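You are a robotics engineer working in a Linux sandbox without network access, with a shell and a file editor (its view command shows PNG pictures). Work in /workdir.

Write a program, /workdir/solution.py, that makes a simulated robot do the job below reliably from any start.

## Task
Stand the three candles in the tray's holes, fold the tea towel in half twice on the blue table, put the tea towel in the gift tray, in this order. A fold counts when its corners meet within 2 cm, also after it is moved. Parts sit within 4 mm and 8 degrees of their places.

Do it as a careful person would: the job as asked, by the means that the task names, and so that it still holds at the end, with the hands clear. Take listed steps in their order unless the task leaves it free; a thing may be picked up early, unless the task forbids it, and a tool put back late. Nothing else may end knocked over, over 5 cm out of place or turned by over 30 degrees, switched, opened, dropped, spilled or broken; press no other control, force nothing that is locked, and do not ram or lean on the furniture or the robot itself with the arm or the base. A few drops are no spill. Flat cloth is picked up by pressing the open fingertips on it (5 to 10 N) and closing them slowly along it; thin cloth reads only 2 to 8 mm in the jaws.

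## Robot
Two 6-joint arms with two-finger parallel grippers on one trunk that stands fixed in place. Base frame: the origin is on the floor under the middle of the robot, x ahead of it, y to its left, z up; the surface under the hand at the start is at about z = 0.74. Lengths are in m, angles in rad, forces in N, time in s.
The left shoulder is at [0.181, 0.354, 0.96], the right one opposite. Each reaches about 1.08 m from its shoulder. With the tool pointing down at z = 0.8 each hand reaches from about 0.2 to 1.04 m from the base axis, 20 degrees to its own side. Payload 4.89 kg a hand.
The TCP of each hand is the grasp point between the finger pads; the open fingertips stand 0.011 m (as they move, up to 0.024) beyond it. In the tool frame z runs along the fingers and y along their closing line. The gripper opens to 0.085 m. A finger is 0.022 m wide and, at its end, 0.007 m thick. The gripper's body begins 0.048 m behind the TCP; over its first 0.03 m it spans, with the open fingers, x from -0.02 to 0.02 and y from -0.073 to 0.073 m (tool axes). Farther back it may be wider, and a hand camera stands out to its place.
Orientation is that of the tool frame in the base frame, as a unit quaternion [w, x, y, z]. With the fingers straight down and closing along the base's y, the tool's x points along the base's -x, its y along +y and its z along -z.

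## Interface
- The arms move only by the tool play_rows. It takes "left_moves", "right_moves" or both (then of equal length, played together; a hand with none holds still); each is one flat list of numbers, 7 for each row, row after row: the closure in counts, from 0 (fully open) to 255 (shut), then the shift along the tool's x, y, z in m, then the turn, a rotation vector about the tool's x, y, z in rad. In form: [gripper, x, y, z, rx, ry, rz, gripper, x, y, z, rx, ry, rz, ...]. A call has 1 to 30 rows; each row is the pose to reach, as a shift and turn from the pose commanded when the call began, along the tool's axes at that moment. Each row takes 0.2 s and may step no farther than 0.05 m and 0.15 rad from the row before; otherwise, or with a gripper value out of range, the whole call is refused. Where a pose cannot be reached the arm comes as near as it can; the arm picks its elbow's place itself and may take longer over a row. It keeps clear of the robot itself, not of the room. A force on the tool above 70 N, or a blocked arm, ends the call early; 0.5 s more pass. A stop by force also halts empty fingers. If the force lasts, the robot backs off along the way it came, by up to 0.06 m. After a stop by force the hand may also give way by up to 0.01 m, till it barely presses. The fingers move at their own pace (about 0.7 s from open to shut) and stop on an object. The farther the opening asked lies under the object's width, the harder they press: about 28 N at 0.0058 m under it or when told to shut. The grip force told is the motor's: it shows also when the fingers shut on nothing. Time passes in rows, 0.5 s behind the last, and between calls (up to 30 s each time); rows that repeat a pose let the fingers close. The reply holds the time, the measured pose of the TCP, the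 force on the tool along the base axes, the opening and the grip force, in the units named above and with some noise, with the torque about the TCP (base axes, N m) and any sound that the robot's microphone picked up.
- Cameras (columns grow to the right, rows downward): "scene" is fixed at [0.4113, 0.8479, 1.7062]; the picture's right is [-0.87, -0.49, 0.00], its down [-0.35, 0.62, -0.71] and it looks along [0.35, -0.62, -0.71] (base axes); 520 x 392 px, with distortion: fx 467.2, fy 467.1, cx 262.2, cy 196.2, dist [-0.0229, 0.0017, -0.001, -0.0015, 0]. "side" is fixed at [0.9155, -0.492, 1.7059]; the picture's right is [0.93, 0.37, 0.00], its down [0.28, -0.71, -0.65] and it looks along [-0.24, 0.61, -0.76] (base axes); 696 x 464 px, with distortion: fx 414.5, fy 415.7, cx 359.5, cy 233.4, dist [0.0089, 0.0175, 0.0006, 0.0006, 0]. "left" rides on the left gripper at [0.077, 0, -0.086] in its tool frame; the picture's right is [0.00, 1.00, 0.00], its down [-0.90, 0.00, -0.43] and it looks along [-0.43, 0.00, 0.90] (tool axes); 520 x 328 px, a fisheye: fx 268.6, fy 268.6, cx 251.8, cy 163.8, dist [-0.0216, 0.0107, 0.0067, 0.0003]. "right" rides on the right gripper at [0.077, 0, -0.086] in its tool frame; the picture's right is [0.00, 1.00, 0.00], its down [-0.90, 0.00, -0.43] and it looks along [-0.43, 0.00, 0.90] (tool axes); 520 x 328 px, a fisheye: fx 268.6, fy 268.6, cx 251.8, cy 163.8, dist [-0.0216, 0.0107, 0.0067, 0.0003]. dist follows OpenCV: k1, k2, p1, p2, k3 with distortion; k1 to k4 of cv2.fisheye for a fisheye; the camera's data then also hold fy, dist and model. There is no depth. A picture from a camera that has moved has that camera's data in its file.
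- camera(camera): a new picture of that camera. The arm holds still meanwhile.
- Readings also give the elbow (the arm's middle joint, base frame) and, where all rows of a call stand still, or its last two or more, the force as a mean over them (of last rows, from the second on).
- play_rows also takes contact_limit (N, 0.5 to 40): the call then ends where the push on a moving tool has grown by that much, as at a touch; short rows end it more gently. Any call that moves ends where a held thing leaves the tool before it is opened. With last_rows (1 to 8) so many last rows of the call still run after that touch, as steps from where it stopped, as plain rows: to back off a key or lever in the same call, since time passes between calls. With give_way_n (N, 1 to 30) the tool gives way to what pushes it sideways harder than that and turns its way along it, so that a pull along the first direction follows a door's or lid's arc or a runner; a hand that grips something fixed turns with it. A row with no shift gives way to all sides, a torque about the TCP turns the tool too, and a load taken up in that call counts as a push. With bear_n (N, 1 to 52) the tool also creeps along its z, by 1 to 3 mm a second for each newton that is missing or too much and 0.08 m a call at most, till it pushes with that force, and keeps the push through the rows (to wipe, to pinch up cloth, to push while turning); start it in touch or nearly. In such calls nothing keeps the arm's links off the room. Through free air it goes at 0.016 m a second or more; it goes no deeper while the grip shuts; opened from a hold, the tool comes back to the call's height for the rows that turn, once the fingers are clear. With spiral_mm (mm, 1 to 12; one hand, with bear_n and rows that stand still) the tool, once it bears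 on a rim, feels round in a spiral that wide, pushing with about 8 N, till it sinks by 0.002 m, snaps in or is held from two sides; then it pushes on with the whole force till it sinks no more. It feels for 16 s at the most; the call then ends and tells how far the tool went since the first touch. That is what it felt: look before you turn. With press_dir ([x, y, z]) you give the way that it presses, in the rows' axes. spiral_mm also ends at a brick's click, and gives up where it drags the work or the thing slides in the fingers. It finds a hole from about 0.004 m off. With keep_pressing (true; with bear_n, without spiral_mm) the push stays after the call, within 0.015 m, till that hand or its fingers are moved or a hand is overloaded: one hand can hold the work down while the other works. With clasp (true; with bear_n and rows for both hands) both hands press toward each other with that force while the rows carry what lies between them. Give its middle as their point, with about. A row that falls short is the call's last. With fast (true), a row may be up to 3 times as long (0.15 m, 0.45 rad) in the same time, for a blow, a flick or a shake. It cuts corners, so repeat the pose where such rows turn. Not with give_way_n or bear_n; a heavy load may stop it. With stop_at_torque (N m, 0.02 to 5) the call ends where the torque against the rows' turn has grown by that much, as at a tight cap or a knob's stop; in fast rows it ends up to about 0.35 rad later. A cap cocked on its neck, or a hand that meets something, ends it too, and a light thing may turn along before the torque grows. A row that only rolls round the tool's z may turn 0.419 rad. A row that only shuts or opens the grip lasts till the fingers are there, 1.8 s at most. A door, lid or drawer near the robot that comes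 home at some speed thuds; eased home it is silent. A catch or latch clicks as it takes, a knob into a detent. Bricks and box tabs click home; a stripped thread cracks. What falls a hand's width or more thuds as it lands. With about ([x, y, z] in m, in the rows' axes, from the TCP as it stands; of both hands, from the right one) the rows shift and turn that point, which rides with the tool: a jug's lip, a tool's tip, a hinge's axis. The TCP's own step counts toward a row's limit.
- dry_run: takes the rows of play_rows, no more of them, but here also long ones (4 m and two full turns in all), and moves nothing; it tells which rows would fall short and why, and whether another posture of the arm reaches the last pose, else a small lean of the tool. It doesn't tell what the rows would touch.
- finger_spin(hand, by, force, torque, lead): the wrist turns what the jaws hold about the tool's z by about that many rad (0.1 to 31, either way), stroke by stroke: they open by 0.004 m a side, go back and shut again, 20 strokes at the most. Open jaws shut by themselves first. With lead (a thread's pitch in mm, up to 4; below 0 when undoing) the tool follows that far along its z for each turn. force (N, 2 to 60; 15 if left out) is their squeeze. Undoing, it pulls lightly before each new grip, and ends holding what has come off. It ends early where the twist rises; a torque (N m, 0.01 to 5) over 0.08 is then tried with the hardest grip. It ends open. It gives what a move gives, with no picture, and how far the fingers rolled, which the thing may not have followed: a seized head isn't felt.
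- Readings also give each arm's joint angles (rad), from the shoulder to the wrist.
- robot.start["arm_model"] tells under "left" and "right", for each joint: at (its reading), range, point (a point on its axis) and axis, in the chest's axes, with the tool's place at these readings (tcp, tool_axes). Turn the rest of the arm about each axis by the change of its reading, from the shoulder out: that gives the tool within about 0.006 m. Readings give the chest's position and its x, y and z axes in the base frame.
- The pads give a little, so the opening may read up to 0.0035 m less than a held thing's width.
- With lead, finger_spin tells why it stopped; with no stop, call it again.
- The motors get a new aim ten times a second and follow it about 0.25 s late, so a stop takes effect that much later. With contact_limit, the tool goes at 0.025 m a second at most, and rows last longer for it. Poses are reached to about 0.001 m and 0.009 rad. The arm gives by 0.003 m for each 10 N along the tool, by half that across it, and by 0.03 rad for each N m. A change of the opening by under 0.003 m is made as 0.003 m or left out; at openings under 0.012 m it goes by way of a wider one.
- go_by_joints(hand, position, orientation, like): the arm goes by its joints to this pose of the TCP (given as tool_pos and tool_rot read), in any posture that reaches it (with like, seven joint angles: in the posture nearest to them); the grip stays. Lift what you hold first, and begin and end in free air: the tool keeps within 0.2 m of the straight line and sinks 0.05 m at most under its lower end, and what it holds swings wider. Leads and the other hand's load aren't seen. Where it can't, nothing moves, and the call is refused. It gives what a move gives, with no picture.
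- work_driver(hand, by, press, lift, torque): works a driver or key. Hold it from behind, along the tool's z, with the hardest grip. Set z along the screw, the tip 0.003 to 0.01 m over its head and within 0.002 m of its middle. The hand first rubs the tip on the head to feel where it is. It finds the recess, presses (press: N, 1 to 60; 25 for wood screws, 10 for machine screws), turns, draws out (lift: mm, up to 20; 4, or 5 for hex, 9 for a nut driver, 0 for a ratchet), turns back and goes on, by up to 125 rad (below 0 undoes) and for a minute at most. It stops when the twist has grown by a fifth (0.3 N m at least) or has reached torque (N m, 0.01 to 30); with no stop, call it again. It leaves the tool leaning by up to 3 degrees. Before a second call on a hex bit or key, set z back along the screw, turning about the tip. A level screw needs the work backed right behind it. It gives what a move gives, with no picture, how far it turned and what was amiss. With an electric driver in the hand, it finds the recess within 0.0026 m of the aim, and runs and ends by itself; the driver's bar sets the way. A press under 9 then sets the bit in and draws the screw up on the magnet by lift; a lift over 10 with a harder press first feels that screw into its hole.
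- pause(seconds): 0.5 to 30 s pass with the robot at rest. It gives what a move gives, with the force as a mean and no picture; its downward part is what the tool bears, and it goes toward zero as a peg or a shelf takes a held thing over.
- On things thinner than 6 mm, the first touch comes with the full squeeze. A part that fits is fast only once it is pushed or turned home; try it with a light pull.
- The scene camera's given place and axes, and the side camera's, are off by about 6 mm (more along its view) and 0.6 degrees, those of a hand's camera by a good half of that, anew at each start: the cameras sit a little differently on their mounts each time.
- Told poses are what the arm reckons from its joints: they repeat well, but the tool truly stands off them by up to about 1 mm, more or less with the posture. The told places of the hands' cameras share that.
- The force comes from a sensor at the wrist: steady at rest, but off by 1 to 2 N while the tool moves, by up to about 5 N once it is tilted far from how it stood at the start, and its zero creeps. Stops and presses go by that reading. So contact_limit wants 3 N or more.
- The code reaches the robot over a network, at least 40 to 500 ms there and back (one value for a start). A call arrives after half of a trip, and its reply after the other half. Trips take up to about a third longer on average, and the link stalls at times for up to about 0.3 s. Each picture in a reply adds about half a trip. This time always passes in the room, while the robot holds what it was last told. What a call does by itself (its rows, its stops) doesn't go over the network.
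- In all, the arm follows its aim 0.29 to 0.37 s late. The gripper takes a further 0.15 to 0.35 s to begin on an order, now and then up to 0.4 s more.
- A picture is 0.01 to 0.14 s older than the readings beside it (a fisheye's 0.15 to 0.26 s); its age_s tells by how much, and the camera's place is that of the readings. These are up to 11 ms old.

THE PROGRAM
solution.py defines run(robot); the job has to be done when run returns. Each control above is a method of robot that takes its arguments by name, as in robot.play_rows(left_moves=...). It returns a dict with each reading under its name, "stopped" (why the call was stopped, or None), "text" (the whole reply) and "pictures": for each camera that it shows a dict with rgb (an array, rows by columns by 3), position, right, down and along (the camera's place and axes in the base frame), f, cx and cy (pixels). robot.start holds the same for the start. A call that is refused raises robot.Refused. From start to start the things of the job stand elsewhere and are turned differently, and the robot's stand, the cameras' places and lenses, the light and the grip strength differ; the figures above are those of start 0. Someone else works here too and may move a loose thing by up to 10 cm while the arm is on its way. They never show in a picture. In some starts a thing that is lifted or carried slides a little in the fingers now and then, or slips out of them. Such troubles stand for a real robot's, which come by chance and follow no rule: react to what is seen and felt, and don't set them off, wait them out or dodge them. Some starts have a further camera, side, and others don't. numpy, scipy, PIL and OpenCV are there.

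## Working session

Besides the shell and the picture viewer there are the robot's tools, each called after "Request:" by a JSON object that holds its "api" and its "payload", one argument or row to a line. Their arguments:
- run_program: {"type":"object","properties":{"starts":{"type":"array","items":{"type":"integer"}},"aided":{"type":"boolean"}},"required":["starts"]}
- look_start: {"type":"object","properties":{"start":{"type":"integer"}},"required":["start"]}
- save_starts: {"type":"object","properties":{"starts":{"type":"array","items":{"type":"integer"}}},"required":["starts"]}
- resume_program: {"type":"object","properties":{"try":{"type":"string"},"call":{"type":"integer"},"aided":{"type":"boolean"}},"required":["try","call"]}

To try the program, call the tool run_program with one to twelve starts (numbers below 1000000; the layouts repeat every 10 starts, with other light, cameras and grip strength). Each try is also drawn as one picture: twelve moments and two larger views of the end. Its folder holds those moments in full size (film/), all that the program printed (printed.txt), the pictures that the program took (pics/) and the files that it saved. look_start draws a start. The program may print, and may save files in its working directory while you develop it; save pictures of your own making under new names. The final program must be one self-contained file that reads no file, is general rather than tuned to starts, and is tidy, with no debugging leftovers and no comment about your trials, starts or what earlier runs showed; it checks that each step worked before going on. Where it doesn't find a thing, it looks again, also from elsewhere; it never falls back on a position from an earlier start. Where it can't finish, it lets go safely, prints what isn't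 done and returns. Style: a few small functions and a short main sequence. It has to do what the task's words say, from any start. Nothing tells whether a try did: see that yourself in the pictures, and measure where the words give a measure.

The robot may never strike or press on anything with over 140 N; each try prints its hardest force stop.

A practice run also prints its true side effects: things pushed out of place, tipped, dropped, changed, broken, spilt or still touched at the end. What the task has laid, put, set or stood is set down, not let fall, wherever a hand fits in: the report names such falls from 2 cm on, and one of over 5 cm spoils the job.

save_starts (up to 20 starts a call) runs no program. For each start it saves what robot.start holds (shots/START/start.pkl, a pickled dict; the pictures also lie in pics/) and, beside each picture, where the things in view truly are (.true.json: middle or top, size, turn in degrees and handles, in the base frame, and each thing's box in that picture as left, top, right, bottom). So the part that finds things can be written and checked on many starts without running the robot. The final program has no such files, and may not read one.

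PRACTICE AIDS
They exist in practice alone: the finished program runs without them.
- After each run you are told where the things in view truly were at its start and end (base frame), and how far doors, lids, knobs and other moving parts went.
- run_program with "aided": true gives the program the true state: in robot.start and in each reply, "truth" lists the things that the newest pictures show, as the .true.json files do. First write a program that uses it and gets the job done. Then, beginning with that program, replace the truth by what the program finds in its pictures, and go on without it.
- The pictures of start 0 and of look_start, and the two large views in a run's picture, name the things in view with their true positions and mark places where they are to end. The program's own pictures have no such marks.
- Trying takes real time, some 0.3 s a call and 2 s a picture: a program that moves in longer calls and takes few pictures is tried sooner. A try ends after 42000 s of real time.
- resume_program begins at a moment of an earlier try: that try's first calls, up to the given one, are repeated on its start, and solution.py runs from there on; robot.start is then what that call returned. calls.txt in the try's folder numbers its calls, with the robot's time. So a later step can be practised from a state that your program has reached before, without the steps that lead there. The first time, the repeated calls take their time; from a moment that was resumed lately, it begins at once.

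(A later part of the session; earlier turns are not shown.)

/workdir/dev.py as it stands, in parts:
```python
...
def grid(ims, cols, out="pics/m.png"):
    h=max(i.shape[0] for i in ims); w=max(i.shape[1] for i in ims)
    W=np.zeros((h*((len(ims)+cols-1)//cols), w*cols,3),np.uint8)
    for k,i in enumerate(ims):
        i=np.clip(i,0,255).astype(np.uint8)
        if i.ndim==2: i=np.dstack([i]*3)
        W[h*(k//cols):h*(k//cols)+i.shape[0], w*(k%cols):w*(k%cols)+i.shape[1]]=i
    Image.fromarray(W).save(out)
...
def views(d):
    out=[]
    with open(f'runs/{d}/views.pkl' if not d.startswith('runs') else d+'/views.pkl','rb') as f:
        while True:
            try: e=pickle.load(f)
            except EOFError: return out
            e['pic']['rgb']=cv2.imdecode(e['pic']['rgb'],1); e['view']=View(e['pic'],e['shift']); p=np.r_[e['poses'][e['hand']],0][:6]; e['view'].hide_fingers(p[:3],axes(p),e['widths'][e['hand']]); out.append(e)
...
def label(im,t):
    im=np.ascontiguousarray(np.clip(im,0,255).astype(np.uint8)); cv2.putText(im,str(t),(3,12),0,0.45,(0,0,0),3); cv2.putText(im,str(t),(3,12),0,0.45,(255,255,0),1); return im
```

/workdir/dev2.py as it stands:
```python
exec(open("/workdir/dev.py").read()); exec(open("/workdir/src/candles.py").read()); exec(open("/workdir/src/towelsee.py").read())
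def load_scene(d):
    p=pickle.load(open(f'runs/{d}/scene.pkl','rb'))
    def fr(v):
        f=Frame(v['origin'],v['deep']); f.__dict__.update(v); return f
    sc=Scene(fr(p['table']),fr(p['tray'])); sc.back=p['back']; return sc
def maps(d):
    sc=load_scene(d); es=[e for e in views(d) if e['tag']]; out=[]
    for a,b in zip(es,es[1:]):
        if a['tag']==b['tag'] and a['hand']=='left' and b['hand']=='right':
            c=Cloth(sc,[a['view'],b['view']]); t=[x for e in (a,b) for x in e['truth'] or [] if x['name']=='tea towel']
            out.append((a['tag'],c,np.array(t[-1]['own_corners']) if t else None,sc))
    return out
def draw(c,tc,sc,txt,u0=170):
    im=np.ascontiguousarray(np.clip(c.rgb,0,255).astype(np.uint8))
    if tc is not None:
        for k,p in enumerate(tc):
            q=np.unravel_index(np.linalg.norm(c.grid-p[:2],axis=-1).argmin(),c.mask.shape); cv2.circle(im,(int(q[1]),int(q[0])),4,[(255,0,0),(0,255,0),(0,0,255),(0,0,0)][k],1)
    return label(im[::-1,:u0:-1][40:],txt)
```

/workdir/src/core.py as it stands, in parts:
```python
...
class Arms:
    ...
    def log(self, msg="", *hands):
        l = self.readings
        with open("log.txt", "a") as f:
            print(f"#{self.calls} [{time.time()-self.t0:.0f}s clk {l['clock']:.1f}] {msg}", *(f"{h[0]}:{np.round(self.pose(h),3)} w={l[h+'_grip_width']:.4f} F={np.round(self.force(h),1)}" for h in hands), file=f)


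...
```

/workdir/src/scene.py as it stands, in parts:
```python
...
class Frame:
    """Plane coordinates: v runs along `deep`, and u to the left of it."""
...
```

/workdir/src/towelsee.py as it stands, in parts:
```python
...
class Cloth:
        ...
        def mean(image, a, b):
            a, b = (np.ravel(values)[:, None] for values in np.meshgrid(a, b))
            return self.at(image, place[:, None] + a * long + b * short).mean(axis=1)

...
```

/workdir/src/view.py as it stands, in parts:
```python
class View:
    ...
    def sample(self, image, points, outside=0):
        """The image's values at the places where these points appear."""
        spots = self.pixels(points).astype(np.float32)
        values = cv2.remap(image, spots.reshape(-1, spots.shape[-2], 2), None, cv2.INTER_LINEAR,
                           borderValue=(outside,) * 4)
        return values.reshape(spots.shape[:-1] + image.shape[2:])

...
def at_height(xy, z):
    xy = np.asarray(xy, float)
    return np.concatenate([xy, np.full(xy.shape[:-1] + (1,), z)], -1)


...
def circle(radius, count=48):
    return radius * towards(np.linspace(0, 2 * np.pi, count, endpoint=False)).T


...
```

View /workdir/pics/m.png

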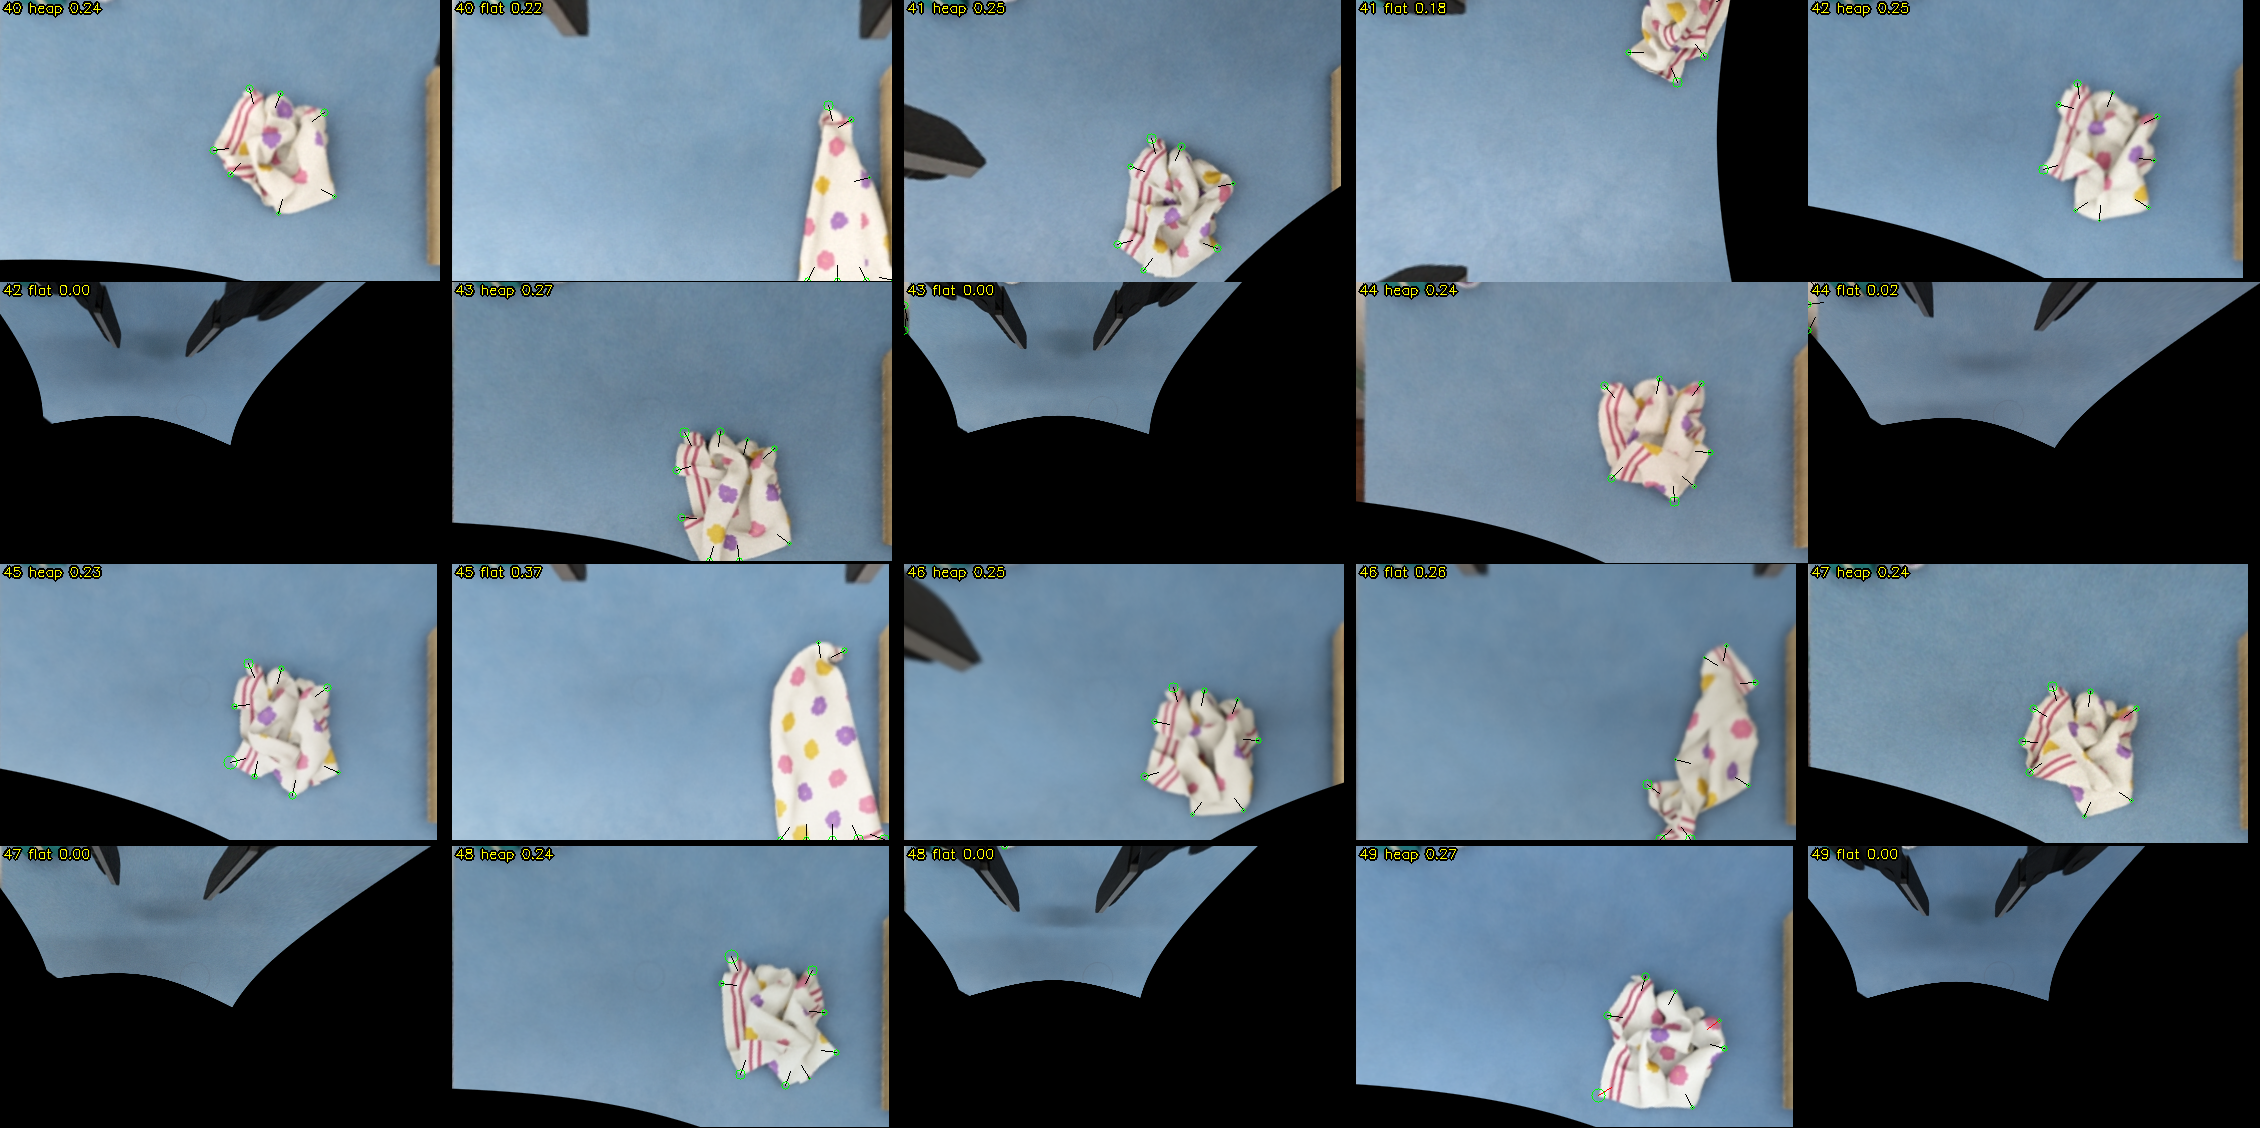

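Request:
{"api": "run_program", "payload": {
  "starts": [50,51,52,53,54,55,56,57,58,59,60,62],
  "aided": true
}}

```text
start 50: the program ran to its end; ended at 435 s after 198 calls; force stops 0; side effects: none; picture: runs/010_start50/film.png
truly, at the start (base frame, m): amber candle middle [0.885, 0.536, 0.775], turned 33.0 degrees; amber candle middle [0.749, 0.362, 0.775], turned -16.0 degrees; amber candle middle [0.906, 0.397, 0.775], turned 48.0 degrees; tea towel middle [0.901, 0.202, 0.765], its own corners [[1.019, 0.278, 0.741], [0.942, 0.158, 0.741], [0.789, 0.153, 0.741], [0.863, 0.262, 0.792]], 23% lying open; blue table top [0.98, 0.12, 0.74], turned -90.0 degrees; gift tray top [0.825, -0.215, 0.745], turned -90.0 degrees
truly, at the end (base frame, m): amber candle middle [1.011, -0.141, 0.78], turned -21.0 degrees; amber candle middle [1.009, -0.289, 0.78], turned -60.0 degrees; amber candle middle [1.009, -0.213, 0.78], turned -3.0 degrees; tea towel middle [0.945, 0.216, 0.746], its own corners [[0.781, 0.086, 0.751], [1.0, 0.473, 0.745], [0.77, 0.324, 0.741], [0.984, 0.011, 0.741]], 52% lying open; blue table top [0.98, 0.12, 0.74], turned -90.0 degrees; gift tray top [0.825, -0.215, 0.745], turned -90.0 degrees

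start 51: the program ran to its end; ended at 361 s after 174 calls; force stops 1, the hardest at 90 N; side effects: none; picture: runs/010_start51/film.png
truly, at the start (base frame, m): amber candle middle [0.776, -0.135, 0.775], turned -27.0 degrees; amber candle middle [0.883, -0.255, 0.775], turned -168.0 degrees; amber candle middle [0.828, -0.33, 0.775], turned 164.0 degrees; tea towel middle [0.634, -0.41, 0.765], its own corners [[0.774, -0.461, 0.741], [0.638, -0.466, 0.741], [0.543, -0.347, 0.746], [0.672, -0.269, 0.741]], 25% lying open; blue table top [0.707, -0.608, 0.74], turned -135.0 degrees; gift tray top [0.361, -0.735, 0.745], turned -135.0 degrees; gift tray middle [0.389, -0.764, 0.76], turned -135.0 degrees
truly, at the end (base frame, m): amber candle middle [0.44, -0.918, 0.78], turned -101.0 degrees; amber candle middle [0.545, -0.812, 0.78], turned 145.0 degrees; amber candle middle [0.493, -0.864, 0.78], turned 108.0 degrees; tea towel middle [0.395, -0.503, 0.76], its own corners [[0.382, -0.59, 0.784], [0.441, -0.408, 0.741], [0.43, -0.458, 0.752], [0.285, -0.534, 0.735]], 19% lying open; blue table top [0.707, -0.608, 0.74], turned -135.0 degrees; gift tray top [0.361, -0.735, 0.745], turned -135.0 degrees

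start 52: the program ran to its end; ended at 497 s after 203 calls; force stops 0; side effects: none; picture: runs/010_start52/film.png
truly, at the start (base frame, m): amber candle middle [0.776, 0.403, 0.775], turned -129.0 degrees; amber candle middle [0.91, 0.201, 0.775], turned -69.0 degrees; amber candle middle [0.666, 0.258, 0.775], turned 165.0 degrees; tea towel middle [0.846, 0.015, 0.764], its own corners [[0.977, 0.08, 0.741], [0.869, -0.035, 0.741], [0.717, -0.025, 0.741], [0.857, 0.107, 0.764]], 23% lying open; blue table top [0.93, -0.03, 0.74], turned -90.0 degrees; gift tray top [0.775, -0.365, 0.745], turned -90.0 degrees; gift tray middle [0.815, -0.365, 0.76], turned -90.0 degrees
truly, at the end (base frame, m): amber candle middle [0.961, -0.292, 0.78], turned 176.0 degrees; amber candle middle [0.961, -0.366, 0.78], turned -114.0 degrees; amber candle middle [0.961, -0.44, 0.78], turned 116.0 degrees; tea towel middle [0.766, -0.376, 0.764], its own corners [[0.685, -0.319, 0.747], [0.657, -0.436, 0.746], [0.661, -0.311, 0.757], [0.697, -0.329, 0.75]], 23% lying open; blue table top [0.93, -0.03, 0.74], turned -90.0 degrees; gift tray top [0.775, -0.365, 0.745], turned -90.0 degrees; gift tray middle [0.815, -0.365, 0.76], turned -90.0 degrees

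start 53: the program ran to its end; ended at 552 s after 230 calls; force stops 0; side effects: none; picture: runs/010_start53/film.png
truly, at the start (base frame, m): amber candle middle [0.85, 0.51, 0.775], turned -94.0 degrees; amber candle middle [0.977, 0.351, 0.775], turned 175.0 degrees; amber candle middle [0.702, 0.506, 0.775], turned 164.0 degrees; tea towel middle [0.73, 0.155, 0.764], its own corners [[0.851, 0.257, 0.741], [0.782, 0.121, 0.741], [0.623, 0.076, 0.741], [0.681, 0.262, 0.751]], 27% lying open; blue table top [0.93, 0.07, 0.74], turned -90.0 degrees; gift tray top [0.775, -0.265, 0.745], turned -90.0 degrees; gift tray middle [0.815, -0.265, 0.76], turned -90.0 degrees
truly, at the end (base frame, m): amber candle middle [0.962, -0.191, 0.78], turned -140.0 degrees; amber candle middle [0.962, -0.266, 0.78], turned 129.0 degrees; amber candle middle [0.962, -0.339, 0.78], turned 101.0 degrees; tea towel middle [0.782, -0.262, 0.754], its own corners [[0.633, -0.315, 0.758], [0.665, -0.342, 0.746], [0.669, -0.319, 0.757], [0.678, -0.324, 0.746]], 27% lying open; blue table top [0.93, 0.07, 0.74], turned -90.0 degrees; gift tray top [0.776, -0.265, 0.745], turned -90.0 degrees; gift tray middle [0.816, -0.265, 0.76], turned -90.0 degrees

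start 54: the program ran to its end; ended at 429 s after 192 calls; force stops 0; side effects: none; picture: runs/010_start54/film.png
truly, at the start (base frame, m): amber candle middle [0.827, 0.371, 0.775], turned -161.0 degrees; amber candle middle [0.921, 0.363, 0.775], turned -11.0 degrees; amber candle middle [0.768, 0.184, 0.775], turned -103.0 degrees; tea towel middle [0.946, 0.028, 0.765], its own corners [[1.045, 0.14, 0.741], [0.991, 0.003, 0.741], [0.846, -0.046, 0.741], [0.916, 0.082, 0.798]], 22% lying open; blue table top [1.03, -0.03, 0.74], turned -90.0 degrees; gift tray top [0.875, -0.365, 0.745], turned -90.0 degrees
truly, at the end (base frame, m): amber candle middle [1.062, -0.366, 0.78], turned 146.0 degrees; amber candle middle [1.063, -0.292, 0.78], turned -60.0 degrees; amber candle middle [1.063, -0.44, 0.78], turned -145.0 degrees; tea towel middle [0.982, 0.037, 0.745], its own corners [[1.042, 0.307, 0.745], [0.946, -0.153, 0.744], [0.92, -0.171, 0.744], [0.902, 0.178, 0.744]], 60% lying open; blue table top [1.03, -0.03, 0.74], turned -90.0 degrees; gift tray top [0.877, -0.365, 0.745], turned -90.0 degrees

start 55: the program ran to its end; ended at 538 s after 223 calls; force stops 0; side effects: none; picture: runs/010_start55/film.png
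truly, at the start (base frame, m): amber candle middle [0.794, 0.244, 0.775], turned 112.0 degrees; amber candle middle [0.681, 0.401, 0.775], turned 148.0 degrees; amber candle middle [0.9, 0.286, 0.775], turned -167.0 degrees; tea towel middle [0.816, 0.042, 0.763], its own corners [[0.943, 0.12, 0.741], [0.861, -0.001, 0.741], [0.704, -0.03, 0.741], [0.783, 0.123, 0.758]], 23% lying open; blue table top [0.93, -0.03, 0.74], turned -90.0 degrees; gift tray top [0.775, -0.365, 0.745], turned -90.0 degrees; gift tray middle [0.815, -0.365, 0.76], turned -90.0 degrees
truly, at the end (base frame, m): amber candle middle [0.958, -0.366, 0.78], turned 65.0 degrees; amber candle middle [0.958, -0.44, 0.78], turned 81.0 degrees; amber candle middle [0.958, -0.292, 0.78], turned 144.0 degrees; tea towel middle [0.876, 0.125, 0.745], its own corners [[0.679, 0.252, 0.741], [0.905, -0.08, 0.741], [0.744, -0.007, 0.741], [0.941, 0.393, 0.748]], 52% lying open; blue table top [0.93, -0.03, 0.74], turned -90.0 degrees; gift tray top [0.775, -0.365, 0.745], turned -90.0 degrees

start 56: the program ran to its end; ended at 437 s after 182 calls; force stops 0; side effects: none; picture: runs/010_start56/film.png
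truly, at the start (base frame, m): amber candle middle [0.86, 0.249, 0.775], turned -47.0 degrees; amber candle middle [0.982, 0.296, 0.775], turned 72.0 degrees; amber candle middle [0.778, 0.225, 0.775], turned -70.0 degrees; tea towel middle [0.774, -0.097, 0.763], its own corners [[0.892, -0.006, 0.741], [0.829, -0.137, 0.741], [0.655, -0.161, 0.741], [0.755, -0.02, 0.774]], 24% lying open; blue table top [0.93, -0.13, 0.74], turned -90.0 degrees; gift tray top [0.775, -0.465, 0.745], turned -90.0 degrees
truly, at the end (base frame, m): amber candle middle [0.961, -0.465, 0.78], turned -100.0 degrees; amber candle middle [0.961, -0.39, 0.78], turned 23.0 degrees; amber candle middle [0.961, -0.54, 0.78], turned -120.0 degrees; tea towel middle [0.779, 0.277, 0.758], its own corners [[0.851, 0.148, 0.741], [0.75, 0.222, 0.747], [0.825, 0.2, 0.77], [0.785, 0.182, 0.757]], 21% lying open; blue table top [0.93, -0.13, 0.74], turned -90.0 degrees; gift tray top [0.775, -0.465, 0.745], turned -90.0 degrees

start 57: the program ran to its end; ended at 394 s after 169 calls; force stops 0; side effects: none; picture: runs/010_start57/film.png
truly, at the start (base frame, m): amber candle middle [0.839, 0.218, 0.775], turned 136.0 degrees; amber candle middle [0.713, 0.261, 0.775], turned 138.0 degrees; amber candle middle [0.827, 0.315, 0.775], turned -84.0 degrees; tea towel middle [0.836, 0.011, 0.764], its own corners [[0.957, 0.085, 0.741], [0.861, -0.041, 0.741], [0.731, -0.012, 0.741], [0.823, 0.061, 0.79]], 23% lying open; blue table top [0.98, -0.08, 0.74], turned -90.0 degrees; gift tray top [0.825, -0.415, 0.745], turned -90.0 degrees; gift tray middle [0.865, -0.415, 0.76], turned -90.0 degrees
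truly, at the end (base frame, m): amber candle middle [1.008, -0.415, 0.78], turned 97.0 degrees; amber candle middle [1.011, -0.487, 0.78], turned 88.0 degrees; amber candle middle [1.009, -0.342, 0.78], turned -134.0 degrees; tea towel middle [0.819, 0.298, 0.751], its own corners [[0.846, 0.348, 0.743], [0.816, 0.156, 0.742], [0.64, 0.186, 0.744], [0.869, 0.297, 0.775]], 33% lying open; blue table top [0.98, -0.08, 0.74], turned -90.0 degrees; gift tray top [0.826, -0.415, 0.745], turned -90.0 degrees

start 58: the program ran to its end; ended at 423 s after 188 calls; force stops 0; side effects: none; picture: runs/010_start58/film.png
truly, at the start (base frame, m): amber candle middle [0.829, 0.578, 0.775], turned 94.0 degrees; amber candle middle [0.913, 0.55, 0.775], turned 41.0 degrees; amber candle middle [0.778, 0.49, 0.775], turned 105.0 degrees; tea towel middle [0.855, 0.067, 0.762], its own corners [[0.979, 0.164, 0.741], [0.894, 0.039, 0.741], [0.728, 0.017, 0.741], [0.807, 0.142, 0.768]], 23% lying open; blue table top [0.98, 0.07, 0.74], turned -90.0 degrees; gift tray top [0.825, -0.265, 0.745], turned -90.0 degrees
truly, at the end (base frame, m): amber candle middle [1.008, -0.267, 0.78], turned 29.0 degrees; amber candle middle [1.008, -0.193, 0.78], turned -16.0 degrees; amber candle middle [1.007, -0.341, 0.78], turned 42.0 degrees; tea towel middle [0.963, 0.134, 0.745], its own corners [[1.031, 0.423, 0.742], [0.872, -0.021, 0.744], [0.997, 0.015, 0.744], [0.865, 0.234, 0.743]], 51% lying open; blue table top [0.98, 0.07, 0.74], turned -90.0 degrees; gift tray top [0.825, -0.265, 0.745], turned -90.0 degrees

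start 59: the program ran to its end; ended at 442 s after 182 calls; force stops 0; side effects: none; picture: runs/010_start59/film.png
truly, at the start (base frame, m): amber candle middle [0.64, 0.277, 0.775], turned 176.0 degrees; amber candle middle [1.047, 0.446, 0.775], turned -91.0 degrees; amber candle middle [0.898, 0.38, 0.775], turned 147.0 degrees; tea towel middle [0.75, 0.089, 0.763], its own corners [[0.891, 0.159, 0.741], [0.775, 0.043, 0.741], [0.642, 0.102, 0.741], [0.65, 0.223, 0.741]], 27% lying open; blue table top [0.93, 0.07, 0.74], turned -90.0 degrees; gift tray top [0.775, -0.265, 0.745], turned -90.0 degrees
truly, at the end (base frame, m): amber candle middle [0.961, -0.338, 0.78], turned 131.0 degrees; amber candle middle [0.961, -0.19, 0.78], turned -145.0 degrees; amber candle middle [0.96, -0.264, 0.78], turned 102.0 degrees; tea towel middle [0.803, -0.031, 0.757], its own corners [[0.822, -0.109, 0.743], [0.87, -0.041, 0.776], [0.637, -0.093, 0.741], [0.804, 0.125, 0.742]], 24% lying open; blue table top [0.93, 0.07, 0.74], turned -90.0 degrees; gift tray top [0.776, -0.265, 0.745], turned -90.0 degrees

start 60: the program ran to its end; ended at 526 s after 235 calls; force stops 0; side effects: none; picture: runs/010_start60/film.png
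truly, at the start (base frame, m): amber candle middle [0.885, 0.536, 0.775], turned 33.0 degrees; amber candle middle [0.749, 0.362, 0.775], turned -16.0 degrees; amber candle middle [0.906, 0.397, 0.775], turned 48.0 degrees; tea towel middle [0.901, 0.202, 0.765], its own corners [[1.019, 0.278, 0.741], [0.942, 0.158, 0.741], [0.789, 0.153, 0.741], [0.863, 0.262, 0.792]], 23% lying open; blue table top [0.98, 0.12, 0.74], turned -90.0 degrees; gift tray top [0.825, -0.215, 0.745], turned -90.0 degrees
truly, at the end (base frame, m): amber candle middle [1.012, -0.14, 0.78], turned -28.0 degrees; amber candle middle [1.012, -0.289, 0.78], turned -71.0 degrees; amber candle middle [1.011, -0.216, 0.78], turned 3.0 degrees; tea towel middle [0.777, -0.218, 0.762], its own corners [[0.624, -0.244, 0.739], [0.681, -0.086, 0.741], [0.707, -0.239, 0.746], [0.722, -0.294, 0.747]], 28% lying open; blue table top [0.98, 0.12, 0.74], turned -90.0 degrees; gift tray top [0.826, -0.215, 0.745], turned -90.0 degrees; gift tray middle [0.866, -0.215, 0.76], turned -90.0 degrees

start 62: the program ran to its end; ended at 410 s after 186 calls; force stops 0; side effects: none; picture: runs/010_start62/film.png
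truly, at the start (base frame, m): amber candle middle [0.776, 0.403, 0.775], turned -129.0 degrees; amber candle middle [0.91, 0.201, 0.775], turned -69.0 degrees; amber candle middle [0.666, 0.258, 0.775], turned 165.0 degrees; tea towel middle [0.846, 0.015, 0.764], its own corners [[0.977, 0.08, 0.741], [0.869, -0.035, 0.741], [0.717, -0.025, 0.741], [0.857, 0.107, 0.764]], 23% lying open; blue table top [0.93, -0.03, 0.74], turned -90.0 degrees; gift tray top [0.775, -0.365, 0.745], turned -90.0 degrees; gift tray middle [0.815, -0.365, 0.76], turned -90.0 degrees
truly, at the end (base frame, m): amber candle middle [0.961, -0.291, 0.78], turned 179.0 degrees; amber candle middle [0.96, -0.366, 0.78], turned -113.0 degrees; amber candle middle [0.96, -0.439, 0.78], turned 115.0 degrees; tea towel middle [0.759, 0.347, 0.754], its own corners [[0.7, 0.391, 0.746], [0.891, 0.324, 0.758], [0.684, 0.362, 0.741], [0.861, 0.323, 0.767]], 23% lying open; blue table top [0.93, -0.03, 0.74], turned -90.0 degrees; gift tray top [0.775, -0.365, 0.745], turned -90.0 degrees
```

```bash
cd /workdir; cat > brief.py <<'E'
import re,sys,glob
for d in sorted(glob.glob(f'runs/{sys.argv[1]}')):
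    L=open(d+'/log.txt').read().split('\n'); i=[k for k,l in enumerate(L) if 'CANDLES' in l]
    out=[]
    for l in L[(i[0] if i else 0):]:
        b=re.sub(r'^#\d+ \[.*?\] ','',l)
        w=','.join(f"{float(x)*1000:.1f}" for h,x in re.findall(r'([lr]):\[.*?\] w=([0-9.]+)',b))
        if b.startswith('pinched'): out.append('P'+w)
        elif b.startswith('lifted'): out.append('up'+w)
        elif b.startswith('laid'): out.append('dn'+w)
        elif b.startswith('taut'): out.append('T'+b.split()[1][1:]+b.split()[2][0])
        elif b.startswith('chosen'): out.append(b[7:].replace('0.','.'))
        elif b.startswith('variant'):
            v=eval(b[8:]); out.append(f"<{v['opening']*1000:.0f}/{v['inset']*1000:.0f}{'F'*v['fast']}{'S'*v['shake']}{'w'*(v['sweep']>0)}>")
        elif b.startswith('SHORT'): out.append('LEFT' if 'left the' in b else 'SHORT'+b.split()[1][1:])
        elif re.match(r'== (s\d|fold|tray)',b): out.append('['+re.search(r'open ([0-9.]+)',b).group(1)[1:]+']\n  ')
        elif b.startswith(('CANDLES','box','!')): out.append(b)
    print(d[5:],' '.join(out))
E
python3 brief.py '010_*'
```

```text
010_start50 CANDLES True [.23]
   <60/40FSw> l0:.45/11 P4.8 up4.4 dn4.4 [.45]
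   <40/18FSw> l3:.36/143 r2:.91/1 P2.9,2.0 up2.9,2.0 T.496T dn2.9,0.4 [.35]
   <40/18w> l3:.79/2 P2.9 up2.9 dn2.9 [.42]
   <40/30Sw> l3:.34/50 r1:.53/28 P2.0,3.2 up2.0,2.9 T.501T dn2.0,2.9 [.64]
   <40/30w> l3:.75/1 r2:.97/3 P2.9,0.0 up2.9,0.0 T.610F [.39]
   <40/30FS> l1:.90/2 P3.2 up3.2 dn3.2 [.41]
   <40/30Sw> l1:.43/4 r3:.55/52 P4.0,7.2 up3.6,6.8 T.469T dn3.6,6.8 [.52]
  
010_start51 CANDLES True [.25]
   <40/30FSw> l3:.49/3 P2.2 up2.2 SHORT.856 dn2.2 SHORT.074 SHORT.485 SHORT.483 SHORT.189 [.2]
   <40/30Sw> l3:.46/39 SHORT.554 P0.0 SHORT.048 up0.0 SHORT.846 dn0.0 [.2]
   <60/40Fw> l3:.45/47 P5.2 up4.8 SHORT.858 dn4.8 [.24]
   <40/30> l3:.52/88 r2:.83/3 SHORT.002 SHORT.002 P2.2,0.0 up2.2,0.0 T.515F [.21]
   <60/40FSw> l0:.46/72 r2:.82/1 P11.5,2.2 SHORT.011 up3.0,2.2 T.408T dn3.0,2.2 SHORT.616 SHORT.613 SHORT.494 [.52]
   <60/40FSw> l0:.60/19 P4.1 SHORT.246 up4.1 SHORT.246 SHORT.797 dn4.1 SHORT.073 SHORT.527 SHORT.527 SHORT.174 [.29]
   <40/18FS> l0:.53/39 SHORT.012 P4.4 SHORT.212 up3.7 SHORT.212 SHORT.820 dn3.7 SHORT.061 SHORT.532 SHORT.534 SHORT.178 [.19]
  
010_start52 CANDLES True [.23]
   <60/40Fw> l0:.50/35 P6.1 up2.7 dn2.7 [.47]
   <40/30w> l0:.72/2 r2:.60/63 P0.0,2.7 up0.0,2.7 T.610F [.23]
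   <40/18w> l0:.82/3 P0.0 up0.0 dn0.0 [.23]
   <40/18S> l3:.72/102 P2.3 up2.3 dn2.7 [.41]
   <40/18FS> l0:.39/128 r1:.57/10 P10.5,4.4 up2.7,3.2 T.440T dn3.2,3.2 [.83]
   <40/18Sw> box 0.496 0.351 P2.3,5.3 up2.3,2.3 T.479T dn2.3,2.3 [.53]
   box 0.510 0.197 P5.3 up2.1 dn2.1 [.28]
   P8.4 [.23]
  
010_start53 CANDLES True [.27]
   <40/18FSw> l0:.55/8 P1.2 up0.7 dn0.7 [.28]
   <40/30Fw> l0:.77/8 P3.1 up3.1 dn3.1 [.36]
   <60/40Fw> l0:.60/6 r2:.41/147 P3.1,4.1 up3.1,3.6 T.435T dn3.1,3.6 [.55]
   <40/18Fw> l0:.60/13 r2:.44/109 P3.6,0.0 up3.1,0.0 T.611F [.28]
   <60/40F> l2:.86/6 P2.9 up2.9 dn3.1 [.4]
   <40/30Fw> l2:.34/53 r0:.60/3 P3.1,2.9 up3.1,1.7 T.500T dn3.1,1.7 [.45]
   <60/40w> l1:.90/3 r0:.60/7 P2.9,4.1 up2.9,3.6 T.388T dn2.4,1.9 [.85]
   <60/40w> box 0.499 0.356 P4.1,4.8 up2.4,2.4 T.477T dn2.4,2.4 [.55]
   box 0.524 0.205 SHORT.008 P6.0 SHORT.012 up3.1 dn3.1 [.27]
   P3.6 [.27]
  
010_start54 CANDLES True [.22]
   <40/30FSw> l0:.56/19 P6.7 up3.2 dn3.5 SHORT.008 [.44]
   <60/40Fw> l0:.60/4 r2:.41/104 P3.5,3.5 up3.2,3.2 T.423T dn3.2,3.2 [.56]
   <40/30Fw> l0:.53/21 r2:.60/19 P2.4,2.9 up2.4,1.6 T.509T dn2.4,1.6 [.64]
   <40/30F> l3:.71/67 r2:.96/3 P2.4,1.6 up2.4,0.0 T.610F [.27]
   <40/30> l0:.21/162 r3:.73/68 P4.8,2.9 up4.5,2.9 T.261T dn4.8,3.2 [.42]
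   <60/40Fw> l3:.36/155 r2:.74/5 P2.4,2.4 up2.4,2.4 T.421T dn2.4,2.4 [.61]
   <60/40FSw> l0:.77/3 r1:.78/95 P2.4,2.9 up2.4,2.9 T.435T dn2.4,2.9 [.6]
  
010_start55 CANDLES True [.23]
   <40/30Sw> l3:.54/48 P3.1 up3.1 dn3.1 [.51]
   <40/30S> l3:.53/26 r1:.45/45 P4.0,3.1 up3.7,2.8 T.512T dn3.7,2.8 [.57]
   <60/40Fw> l3:.56/4 r2:.84/4 P6.5,4.0 up4.7,2.8 T.385T dn4.7,3.1 [.87]
   <40/30Fw> l0:.94/1 r1:.49/2 P0.0,2.8 up0.0,1.9 T.611F [.44]
   <40/30Sw> l3:.96/7 r0:.57/57 P2.8,0.0 LEFT LEFT up2.8,0.0 T.610F [.19]
   <60/40FSw> l3:.51/12 P3.7 SHORT.009 up2.8 dn2.8 [.44]
   <40/30S> l3:.46/9 r1:.77/100 P2.5,2.5 up2.5,1.9 T.532T dn2.5,1.9 [.52]
  
010_start56 CANDLES True [.24]
   <60/40FSw> l0:.50/18 P3.9 up2.9 dn2.9 [.33]
   <40/30Sw> l0:.50/3 r2:.87/3 P0.8,1.3 up0.0,0.8 T.609F [.34]
   <40/30S> l0:.82/4 r2:.76/4 P1.6,2.9 up1.3,2.3 T.571T LEFT LEFT dn0.0,2.3 [.58]
   <60/40F> l0:.60/11 r1:.93/2 P3.1,2.9 up2.3,2.9 T.410T dn2.9,2.9 [.4]
   <40/18Fw> l0:.55/11 r2:.79/7 P3.1,0.0 LEFT LEFT up2.9,0.0 T.610F [.18]
   <40/30Sw> l2:.60/5 P4.7 up3.6 dn3.6 [.32]
   <40/30FS> l2:.60/3 r3:.70/46 P8.3,1.3 LEFT LEFT up3.6,0.0 T.612F [.21]
  
010_start57 CANDLES True [.23]
   <40/18Fw> l0:.58/12 P2.7 up2.4 dn2.0 [.49]
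   <40/30S> l0:.71/6 r2:.98/4 P2.0,0.0 LEFT LEFT up0.0,0.0 T.611F [.28]
   <60/40w> l3:.51/48 r2:.74/5 P4.8,4.4 up4.0,2.4 T.378T dn3.2,2.4 [.85]
   <40/30w> l0:.89/4 r1:.76/6 P2.0,2.7 up1.2,2.7 T.609F [.18]
   <60/40FSw> l0:.75/3 P8.0 SHORT.008 up6.4 dn6.4 [.34]
   <40/18Sw> l0:.55/66 r2:.81/30 P3.2,3.2 up3.2,2.7 T.456T dn2.4,2.7 [.72]
   <40/30S> l3:.85/6 r2:.95/2 P2.7,0.8 up2.7,0.0 T.610F [.33]
  
010_start58 CANDLES True [.23]
   <40/30FSw> l0:.58/12 P2.3 up2.0 dn2.0 [.41]
   <40/30w> l0:.46/120 r2:.95/6 P2.9,0.0 up2.9,0.0 T.610F [.25]
   <40/30FSw> l1:.94/75 P2.9 up2.3 dn2.3 [.43]
   <40/30Fw> l2:.72/4 r3:.85/5 P2.3,2.9 up0.0,2.9 T.610F [.2]
   <40/18w> l0:.56/62 P3.6 up2.9 dn2.9 [.33]
   <40/30w> l0:.58/5 r2:.85/5 P2.0,4.0 LEFT LEFT up0.0,2.3 T.609F [.29]
   <60/40Fw> l0:.60/5 r1:.35/75 P8.5,7.5 up7.2,3.2 T.425T dn7.5,4.0 SHORT.010 [.51]
  
010_start59 CANDLES True [.27]
   <40/30Sw> l3:.88/1 P2.9 up2.9 dn2.9 [.48]
   <40/30Fw> l3:.82/1 r1:.45/94 P2.9,0.0 up2.9,0.0 T.609F [.31]
   <60/40F> l2:.27/96 r1:.86/9 P7.9,3.2 SHORT.009 up7.2,2.5 T.220T dn7.2,2.5 [.29]
   <40/30w> l0:.42/50 r1:.38/78 P2.5,4.0 up2.5,2.5 T.431T dn2.2,2.5 [.38]
   <40/30Fw> l3:.86/1 r1:.71/73 P2.9,2.9 up2.9,2.9 T.510T dn3.6,2.9 [.38]
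   <40/18> l3:.47/6 r1:.96/5 P2.9,2.9 up2.5,2.9 T.558T dn2.5,3.2 [.55]
   <40/30FSw> l0:.89/2 r1:.56/15 P2.2,2.9 LEFT LEFT up0.0,2.9 T.610F [.24]
  
010_start60 CANDLES True [.23]
   <40/18S> l0:.46/18 P2.7 up2.7 dn2.7 [.39]
   <40/30Sw> l0:.55/10 r2:.74/53 P1.4,1.4 LEFT LEFT up0.7,0.0 T.610F [.34]
   <60/40w> l0:.50/3 r1:.71/86 P3.1,4.8 up2.7,3.1 T.378T dn3.1,3.1 [.67]
   <40/18FSw> l0:.49/4 r2:.44/33 P1.4,2.4 LEFT LEFT up0.0,2.0 T.610F [.37]
   <40/30FSw> l0:.93/3 r3:.24/89 P2.7,1.4 up2.4,0.7 T.610F [.24]
   <40/30F> l3:.50/4 r2:.60/5 P2.4,2.7 up2.4,2.7 T.420T dn2.0,2.7 [.73]
   <60/40Sw> l0:.72/4 r1:.99/3 P4.4,2.7 up2.4,3.7 T.422T dn2.0,2.7 [.85]
   <60/40Sw> box 0.500 0.345 P6.8,6.1 up2.4,2.4 T.478T dn2.7,2.4 [.58]
   box 0.514 0.192 P3.7 up2.0 dn2.0 [.26]
   P6.8 [.28]
  
010_start62 CANDLES True [.23]
   <40/30Sw> l3:.50/59 P2.3 up2.3 dn2.3 [.4]
   <40/30Fw> l3:.60/7 r1:.88/104 P1.7,2.7 up1.7,2.7 T.518T dn1.7,2.7 [.67]
   <40/18w> l0:.96/3 r1:.49/134 P2.3,1.7 up2.1,1.7 T.500T dn2.1,1.7 [.73]
   <40/18Fw> l3:.97/1 r2:.91/3 P2.7,3.2 up2.3,1.7 T.451T dn2.3,1.7 [.86]
   <40/30F> l0:.90/4 r1:.83/1 P0.8,2.7 up0.8,2.1 T.610F [.38]
   <40/18> l3:.90/27 r2:.35/91 P2.7,2.3 up2.7,2.3 T.328T dn2.7,2.3 [.53]
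   <40/30Sw> l3:.57/21 r2:.87/4 P3.6,0.8 LEFT LEFT up3.2,0.0 T.610F [.23]
  
```

```bash
cd /workdir; cat > t7.py <<'E'
exec(open('dev2.py').read())
# usage: pattern tagregex minopen maxopen cols
import re
ims=[]
for d in sorted(glob.glob('runs/'+sys.argv[1])):
    d=d[5:]
    if not os.path.exists(f'runs/{d}/scene.pkl'): continue
    for t,c,tc,sc in maps(d,sys.argv[2]):
        if float(sys.argv[3])<=c.area/.175<=float(sys.argv[4]):
            im=np.ascontiguousarray(np.clip(c.rgb,0,255).astype(np.uint8))
            if tc is not None:
                for k,p in enumerate(tc):
                    q=np.unravel_index(np.linalg.norm(c.grid-p[:2],axis=-1).argmin(),c.mask.shape); cv2.circle(im,(int(q[1]),int(q[0])),4,[(255,0,0),(0,160,0),(0,0,255),(0,0,0)][k],1)
            r,q=np.argwhere(c.mask).mean(axis=0).astype(int); im=np.pad(im,((200,200),(200,200),(0,0)))
            H,W=(int(x) for x in (sys.argv[6:8] or (130,160)))
            ims.append(label(im[r+200-H:r+200+H,q+200-W:q+200+W][::-1,::-1],f"{d[9:]} {t} {c.area/.175:.2f}"))
print(len(ims)); grid(ims[:24],int(sys.argv[5]))
E
python3 - <<'E'
s=open('/workdir/dev2.py').read()
s=s.replace("def maps(d):","def maps(d,pat='.'):").replace("if e['tag']]","if e['tag'] and re.match(pat,e['tag'])]")
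open('/workdir/dev2.py','w').write(s)
E
python3 t7.py '010_*' 's' 0.62 1.2 5; for s in 52 53 60; do grep -A40 "box 0.[45]" runs/010_start$s/log.txt | grep == | cut -d' ' -f5- ; done
```

```text
15
== hung1: [[230, -134, 40], [-245, -117, 72], [-241, -146, 55], [247, -133, 71]] open 0.07 top 0.969
== fold1: [[238, -170, 2], [-253, -151, 0], [-244, -159, 4], [249, -140, 0]] open 0.53 top 0.758
== hung2: [[24, -421, 2], [31, -275, 0], [-24, -295, 39], [-21, -365, 43]] open 0.12 top 1.037
== fold2: [[-6, -326, 1], [57, -253, 0], [-49, -204, 0], [-48, -224, 8]] open 0.28 top 0.78
== hung3: [[47, -203, 6], [-70, -227, 5], [-12, -335, 1], [29, -275, 29]] open 0.12 top 0.994
== tray: [[51, -195, 6], [-65, -225, 5], [60, -219, 16], [41, -183, 9]] open 0.23 top 0.814
== hung1: [[-251, -117, 53], [221, -101, 25], [265, -133, 90], [-225, -132, 56]] open 0.08 top 0.968
== shaken1: [[-251, -99, 55], [222, -68, 31], [265, -114, 90], [-225, -115, 56]] open 0.13 top 0.969
== fold1: [[-258, -152, 0], [229, -193, 1], [262, -123, 0], [-227, -156, 5]] open 0.55 top 0.757
== hung2: [[-6, -313, 0], [-27, -314, 34], [-18, -358, 32], [-7, -298, 46]] open 0.08 top 1.027
== fold2: [[-49, -241, 10], [-69, -213, 2], [-57, -219, 6], [-55, -192, 0]] open 0.27 top 0.77
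== hung3: [[-55, -284, 0], [-42, -270, 20], [-50, -311, 28], [-31, -258, 25]] open 0.07 top 1.013
== tray: [[-48, -250, 17], [-75, -218, 5], [-52, -214, 16], [-57, -205, 5]] open 0.27 top 0.781
== hung1: [[253, -119, 48], [-233, -103, 30], [-251, -131, 89], [238, -130, 71]] open 0.07 top 0.968
== fold1: [[252, -165, 5], [-235, -191, -3], [-255, -109, 0], [237, -139, 3]] open 0.58 top 0.758
== hung2: [[34, -363, 0], [8, -260, 0], [3, -320, 53], [9, -341, 57]] open 0.11 top 1.049
== fold2: [[64, -319, 0], [-5, -193, 0], [-6, -164, 0], [0, -233, 6]] open 0.26 top 0.782
== hung3: [[35, -314, -94], [124, -248, 0], [-8, -265, 12], [-46, -314, 23]] open 0.12 top 0.996
== tray: [[-28, -308, -2], [130, -251, 0], [-23, -225, 5], [-78, -210, 6]] open 0.28 top 0.804
```

View /workdir/pics/m.png

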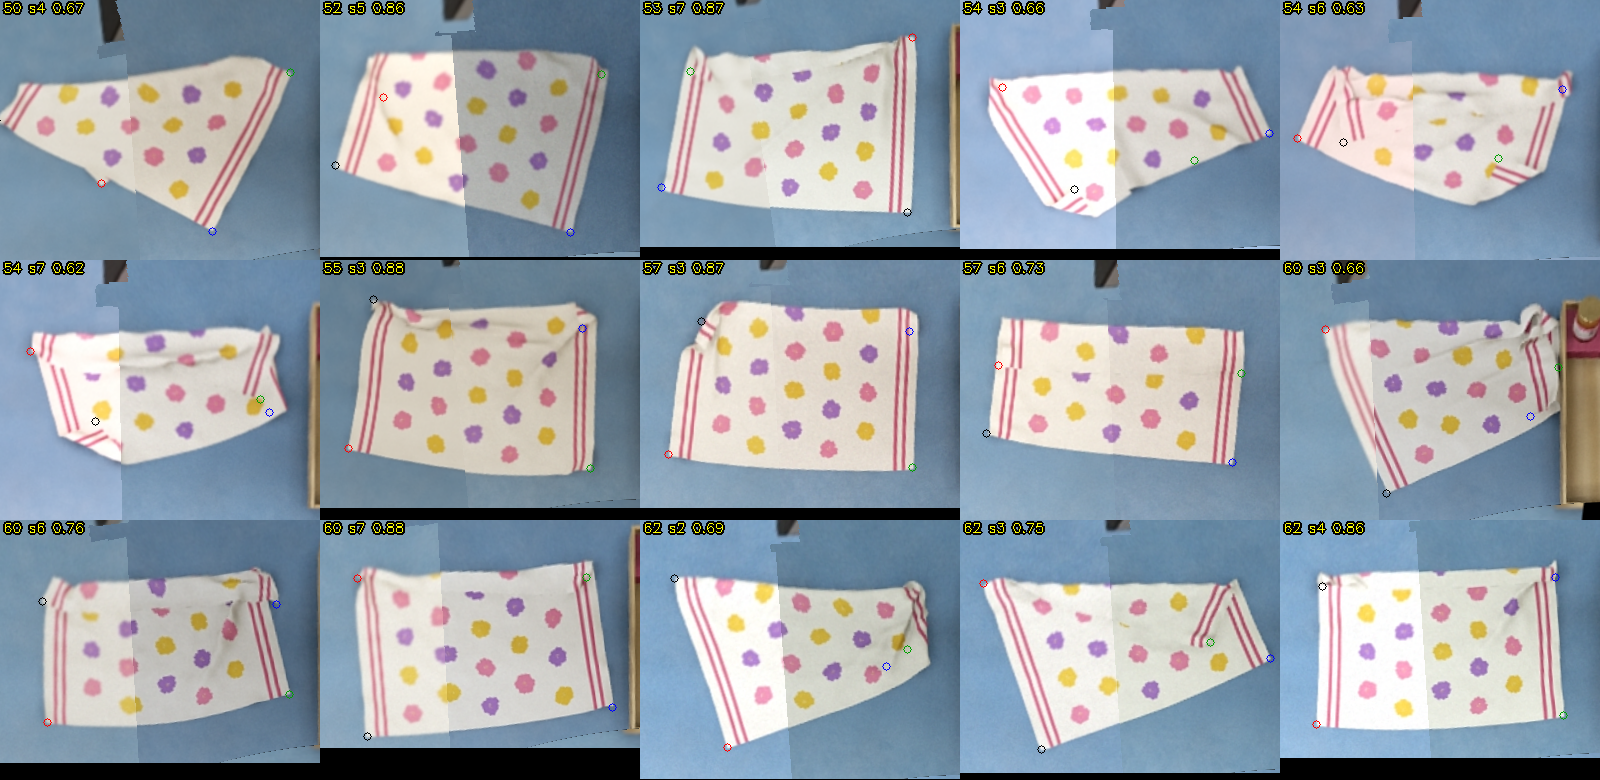

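```bash
cd /workdir; cat > t8.py <<'E'
exec(open('dev2.py').read())
ims=[]
for d in sorted(glob.glob('runs/'+sys.argv[1])):
    d=d[5:]
    if not os.path.exists(f'runs/{d}/scene.pkl'): continue
    sc=load_scene(d)
    for e in views(d):
        t=[x for x in e['truth'] or [] if x['name']=='tea towel']
        if e['tag'] and re.match(sys.argv[2],e['tag']) and t and (e['hand']=='right' or len(sys.argv)>6):
            tc=np.array(t[0]['own_corners']); mid=np.array(t[0]['middle'])[:2]; step=0.0015
            U,Vv=(float(x) for x in sys.argv[4:6])
            g=Frame(mid,sc.table.deep).grid((-U,U),(-Vv,Vv),step)[::-1,::-1]
            im=np.ascontiguousarray(np.clip(e['view'].sample(e['view'].rgb,at_height(g,0.745)),0,255).astype(np.uint8))
            for k,p in enumerate(tc):
                q=np.unravel_index(np.linalg.norm(g-p[:2],axis=-1).argmin(),g.shape[:2]); cv2.circle(im,(int(q[1]),int(q[0])),4,[(255,0,0),(0,160,0),(0,0,255),(0,0,0)][k],1)
            ims.append(label(im,f"{d[9:]} {e['tag']}"))
print(len(ims)); grid(ims[:30],int(sys.argv[3]))
E
python3 t8.py '010_*' 'fold|tray' 3 0.3 0.2; grep -B3 -m3 "SHORT" runs/010_start51/log.txt | cut -c1-260; grep -n -i "force" runs/010_start51/calls.txt | head -5; grep -i "stopped" runs/010_start51/log.txt | cut -c1-250 | tail -5
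```

```text
#54 [457s clk 127.5] lifted l:[ 0.473 -0.463  1.358 -0.78   1.173 -0.417] w=0.0022 F=[-0.6  1.1  0.5]
#55 [461s clk 127.5] == hung: [[-55, -558, 419], [15, -564, 119], [136, -678, 213], [22, -652, 600]] open 0.13 top 1.378
#57 [483s clk 129.1] == shaken: [[-67, -558, 438], [25, -552, 140], [39, -635, 217], [25, -678, 585]] open 0.14 top 1.366
#60 [535s clk 132.7] SHORT 0.856  l:[ 0.495 -0.446  1.346 -0.79   1.114 -0.375] w=0.0022 F=[-0.9 -1.4  2.9]
#60 [535s clk 132.7] laid l:[ 0.495 -0.446  1.346 -0.79   1.114 -0.375] w=0.0022 F=[-0.9 -1.4  2.9]
#62 [565s clk 135.1] SHORT 0.074 stops so far: 1 | stopped in row 1 (left hand): the arm was blocked (arm near the other arm); the commanded pose is now the measured one l:[ 0.496 -0.445  1.346 -0.787  1.107 -0.371] w=0.0403 F=[-1.7  0.   2.4]
#63 [577s clk 136.2] SHORT 0.485 stops so far: 1 l:[ 0.496 -0.444  1.346 -0.789  1.107 -0.373] w=0.0403 F=[-1.8  0.   2.7]
#68 [620s clk 144.6] SHORT 0.554 the right wrist leant on something, up to 39 N | hardest press of base, trunk or arm so far: 38 N | stops so far: 2 | stopped in row 2 (right hand): the arm was blocked (forearm on the other arm); the commanded pose i
#106 [1082s clk 219.7] SHORT 0.002 hardest press of base, trunk or arm so far: 38 N | stops so far: 3, the hardest at 90 N | stopped in row 2 (right hand): the force on the tool passed its limit at 90 N (the readings are from after the stop); the com
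#106 [1082s clk 219.7] SHORT 0.002 hardest press of base, trunk or arm so far: 38 N | stops so far: 3, the hardest at 90 N | stopped in row 2 (right hand): the force on the tool passed its limit at 90 N (the readings are from after the stop); the com
#172 [2584s clk 360.9] SHORT 0.534 the right forearm leant on something, up to 11 N | hardest press of base, trunk or arm so far: 38 N | stops so far: 4, the hardest at 90 N | stopped in row 2 (left hand): the arm was blocked (arm near the other arm)
#172 [2584s clk 360.9] SHORT 0.178 the right forearm leant on something, up to 11 N | hardest press of base, trunk or arm so far: 38 N | stops so far: 4, the hardest at 90 N | stopped in row 2 (left hand): the arm was blocked (arm near the other arm)Traceback (most recent call last):
  File "/workdir/t8.py", line 10, in <module>
    tc=np.array(t[0]['own_corners']); mid=np.array(t[0]['middle'])[:2]; step=0.0015
                                                   ~~~~^^^^^^^^^^
KeyError: 'middle'
```

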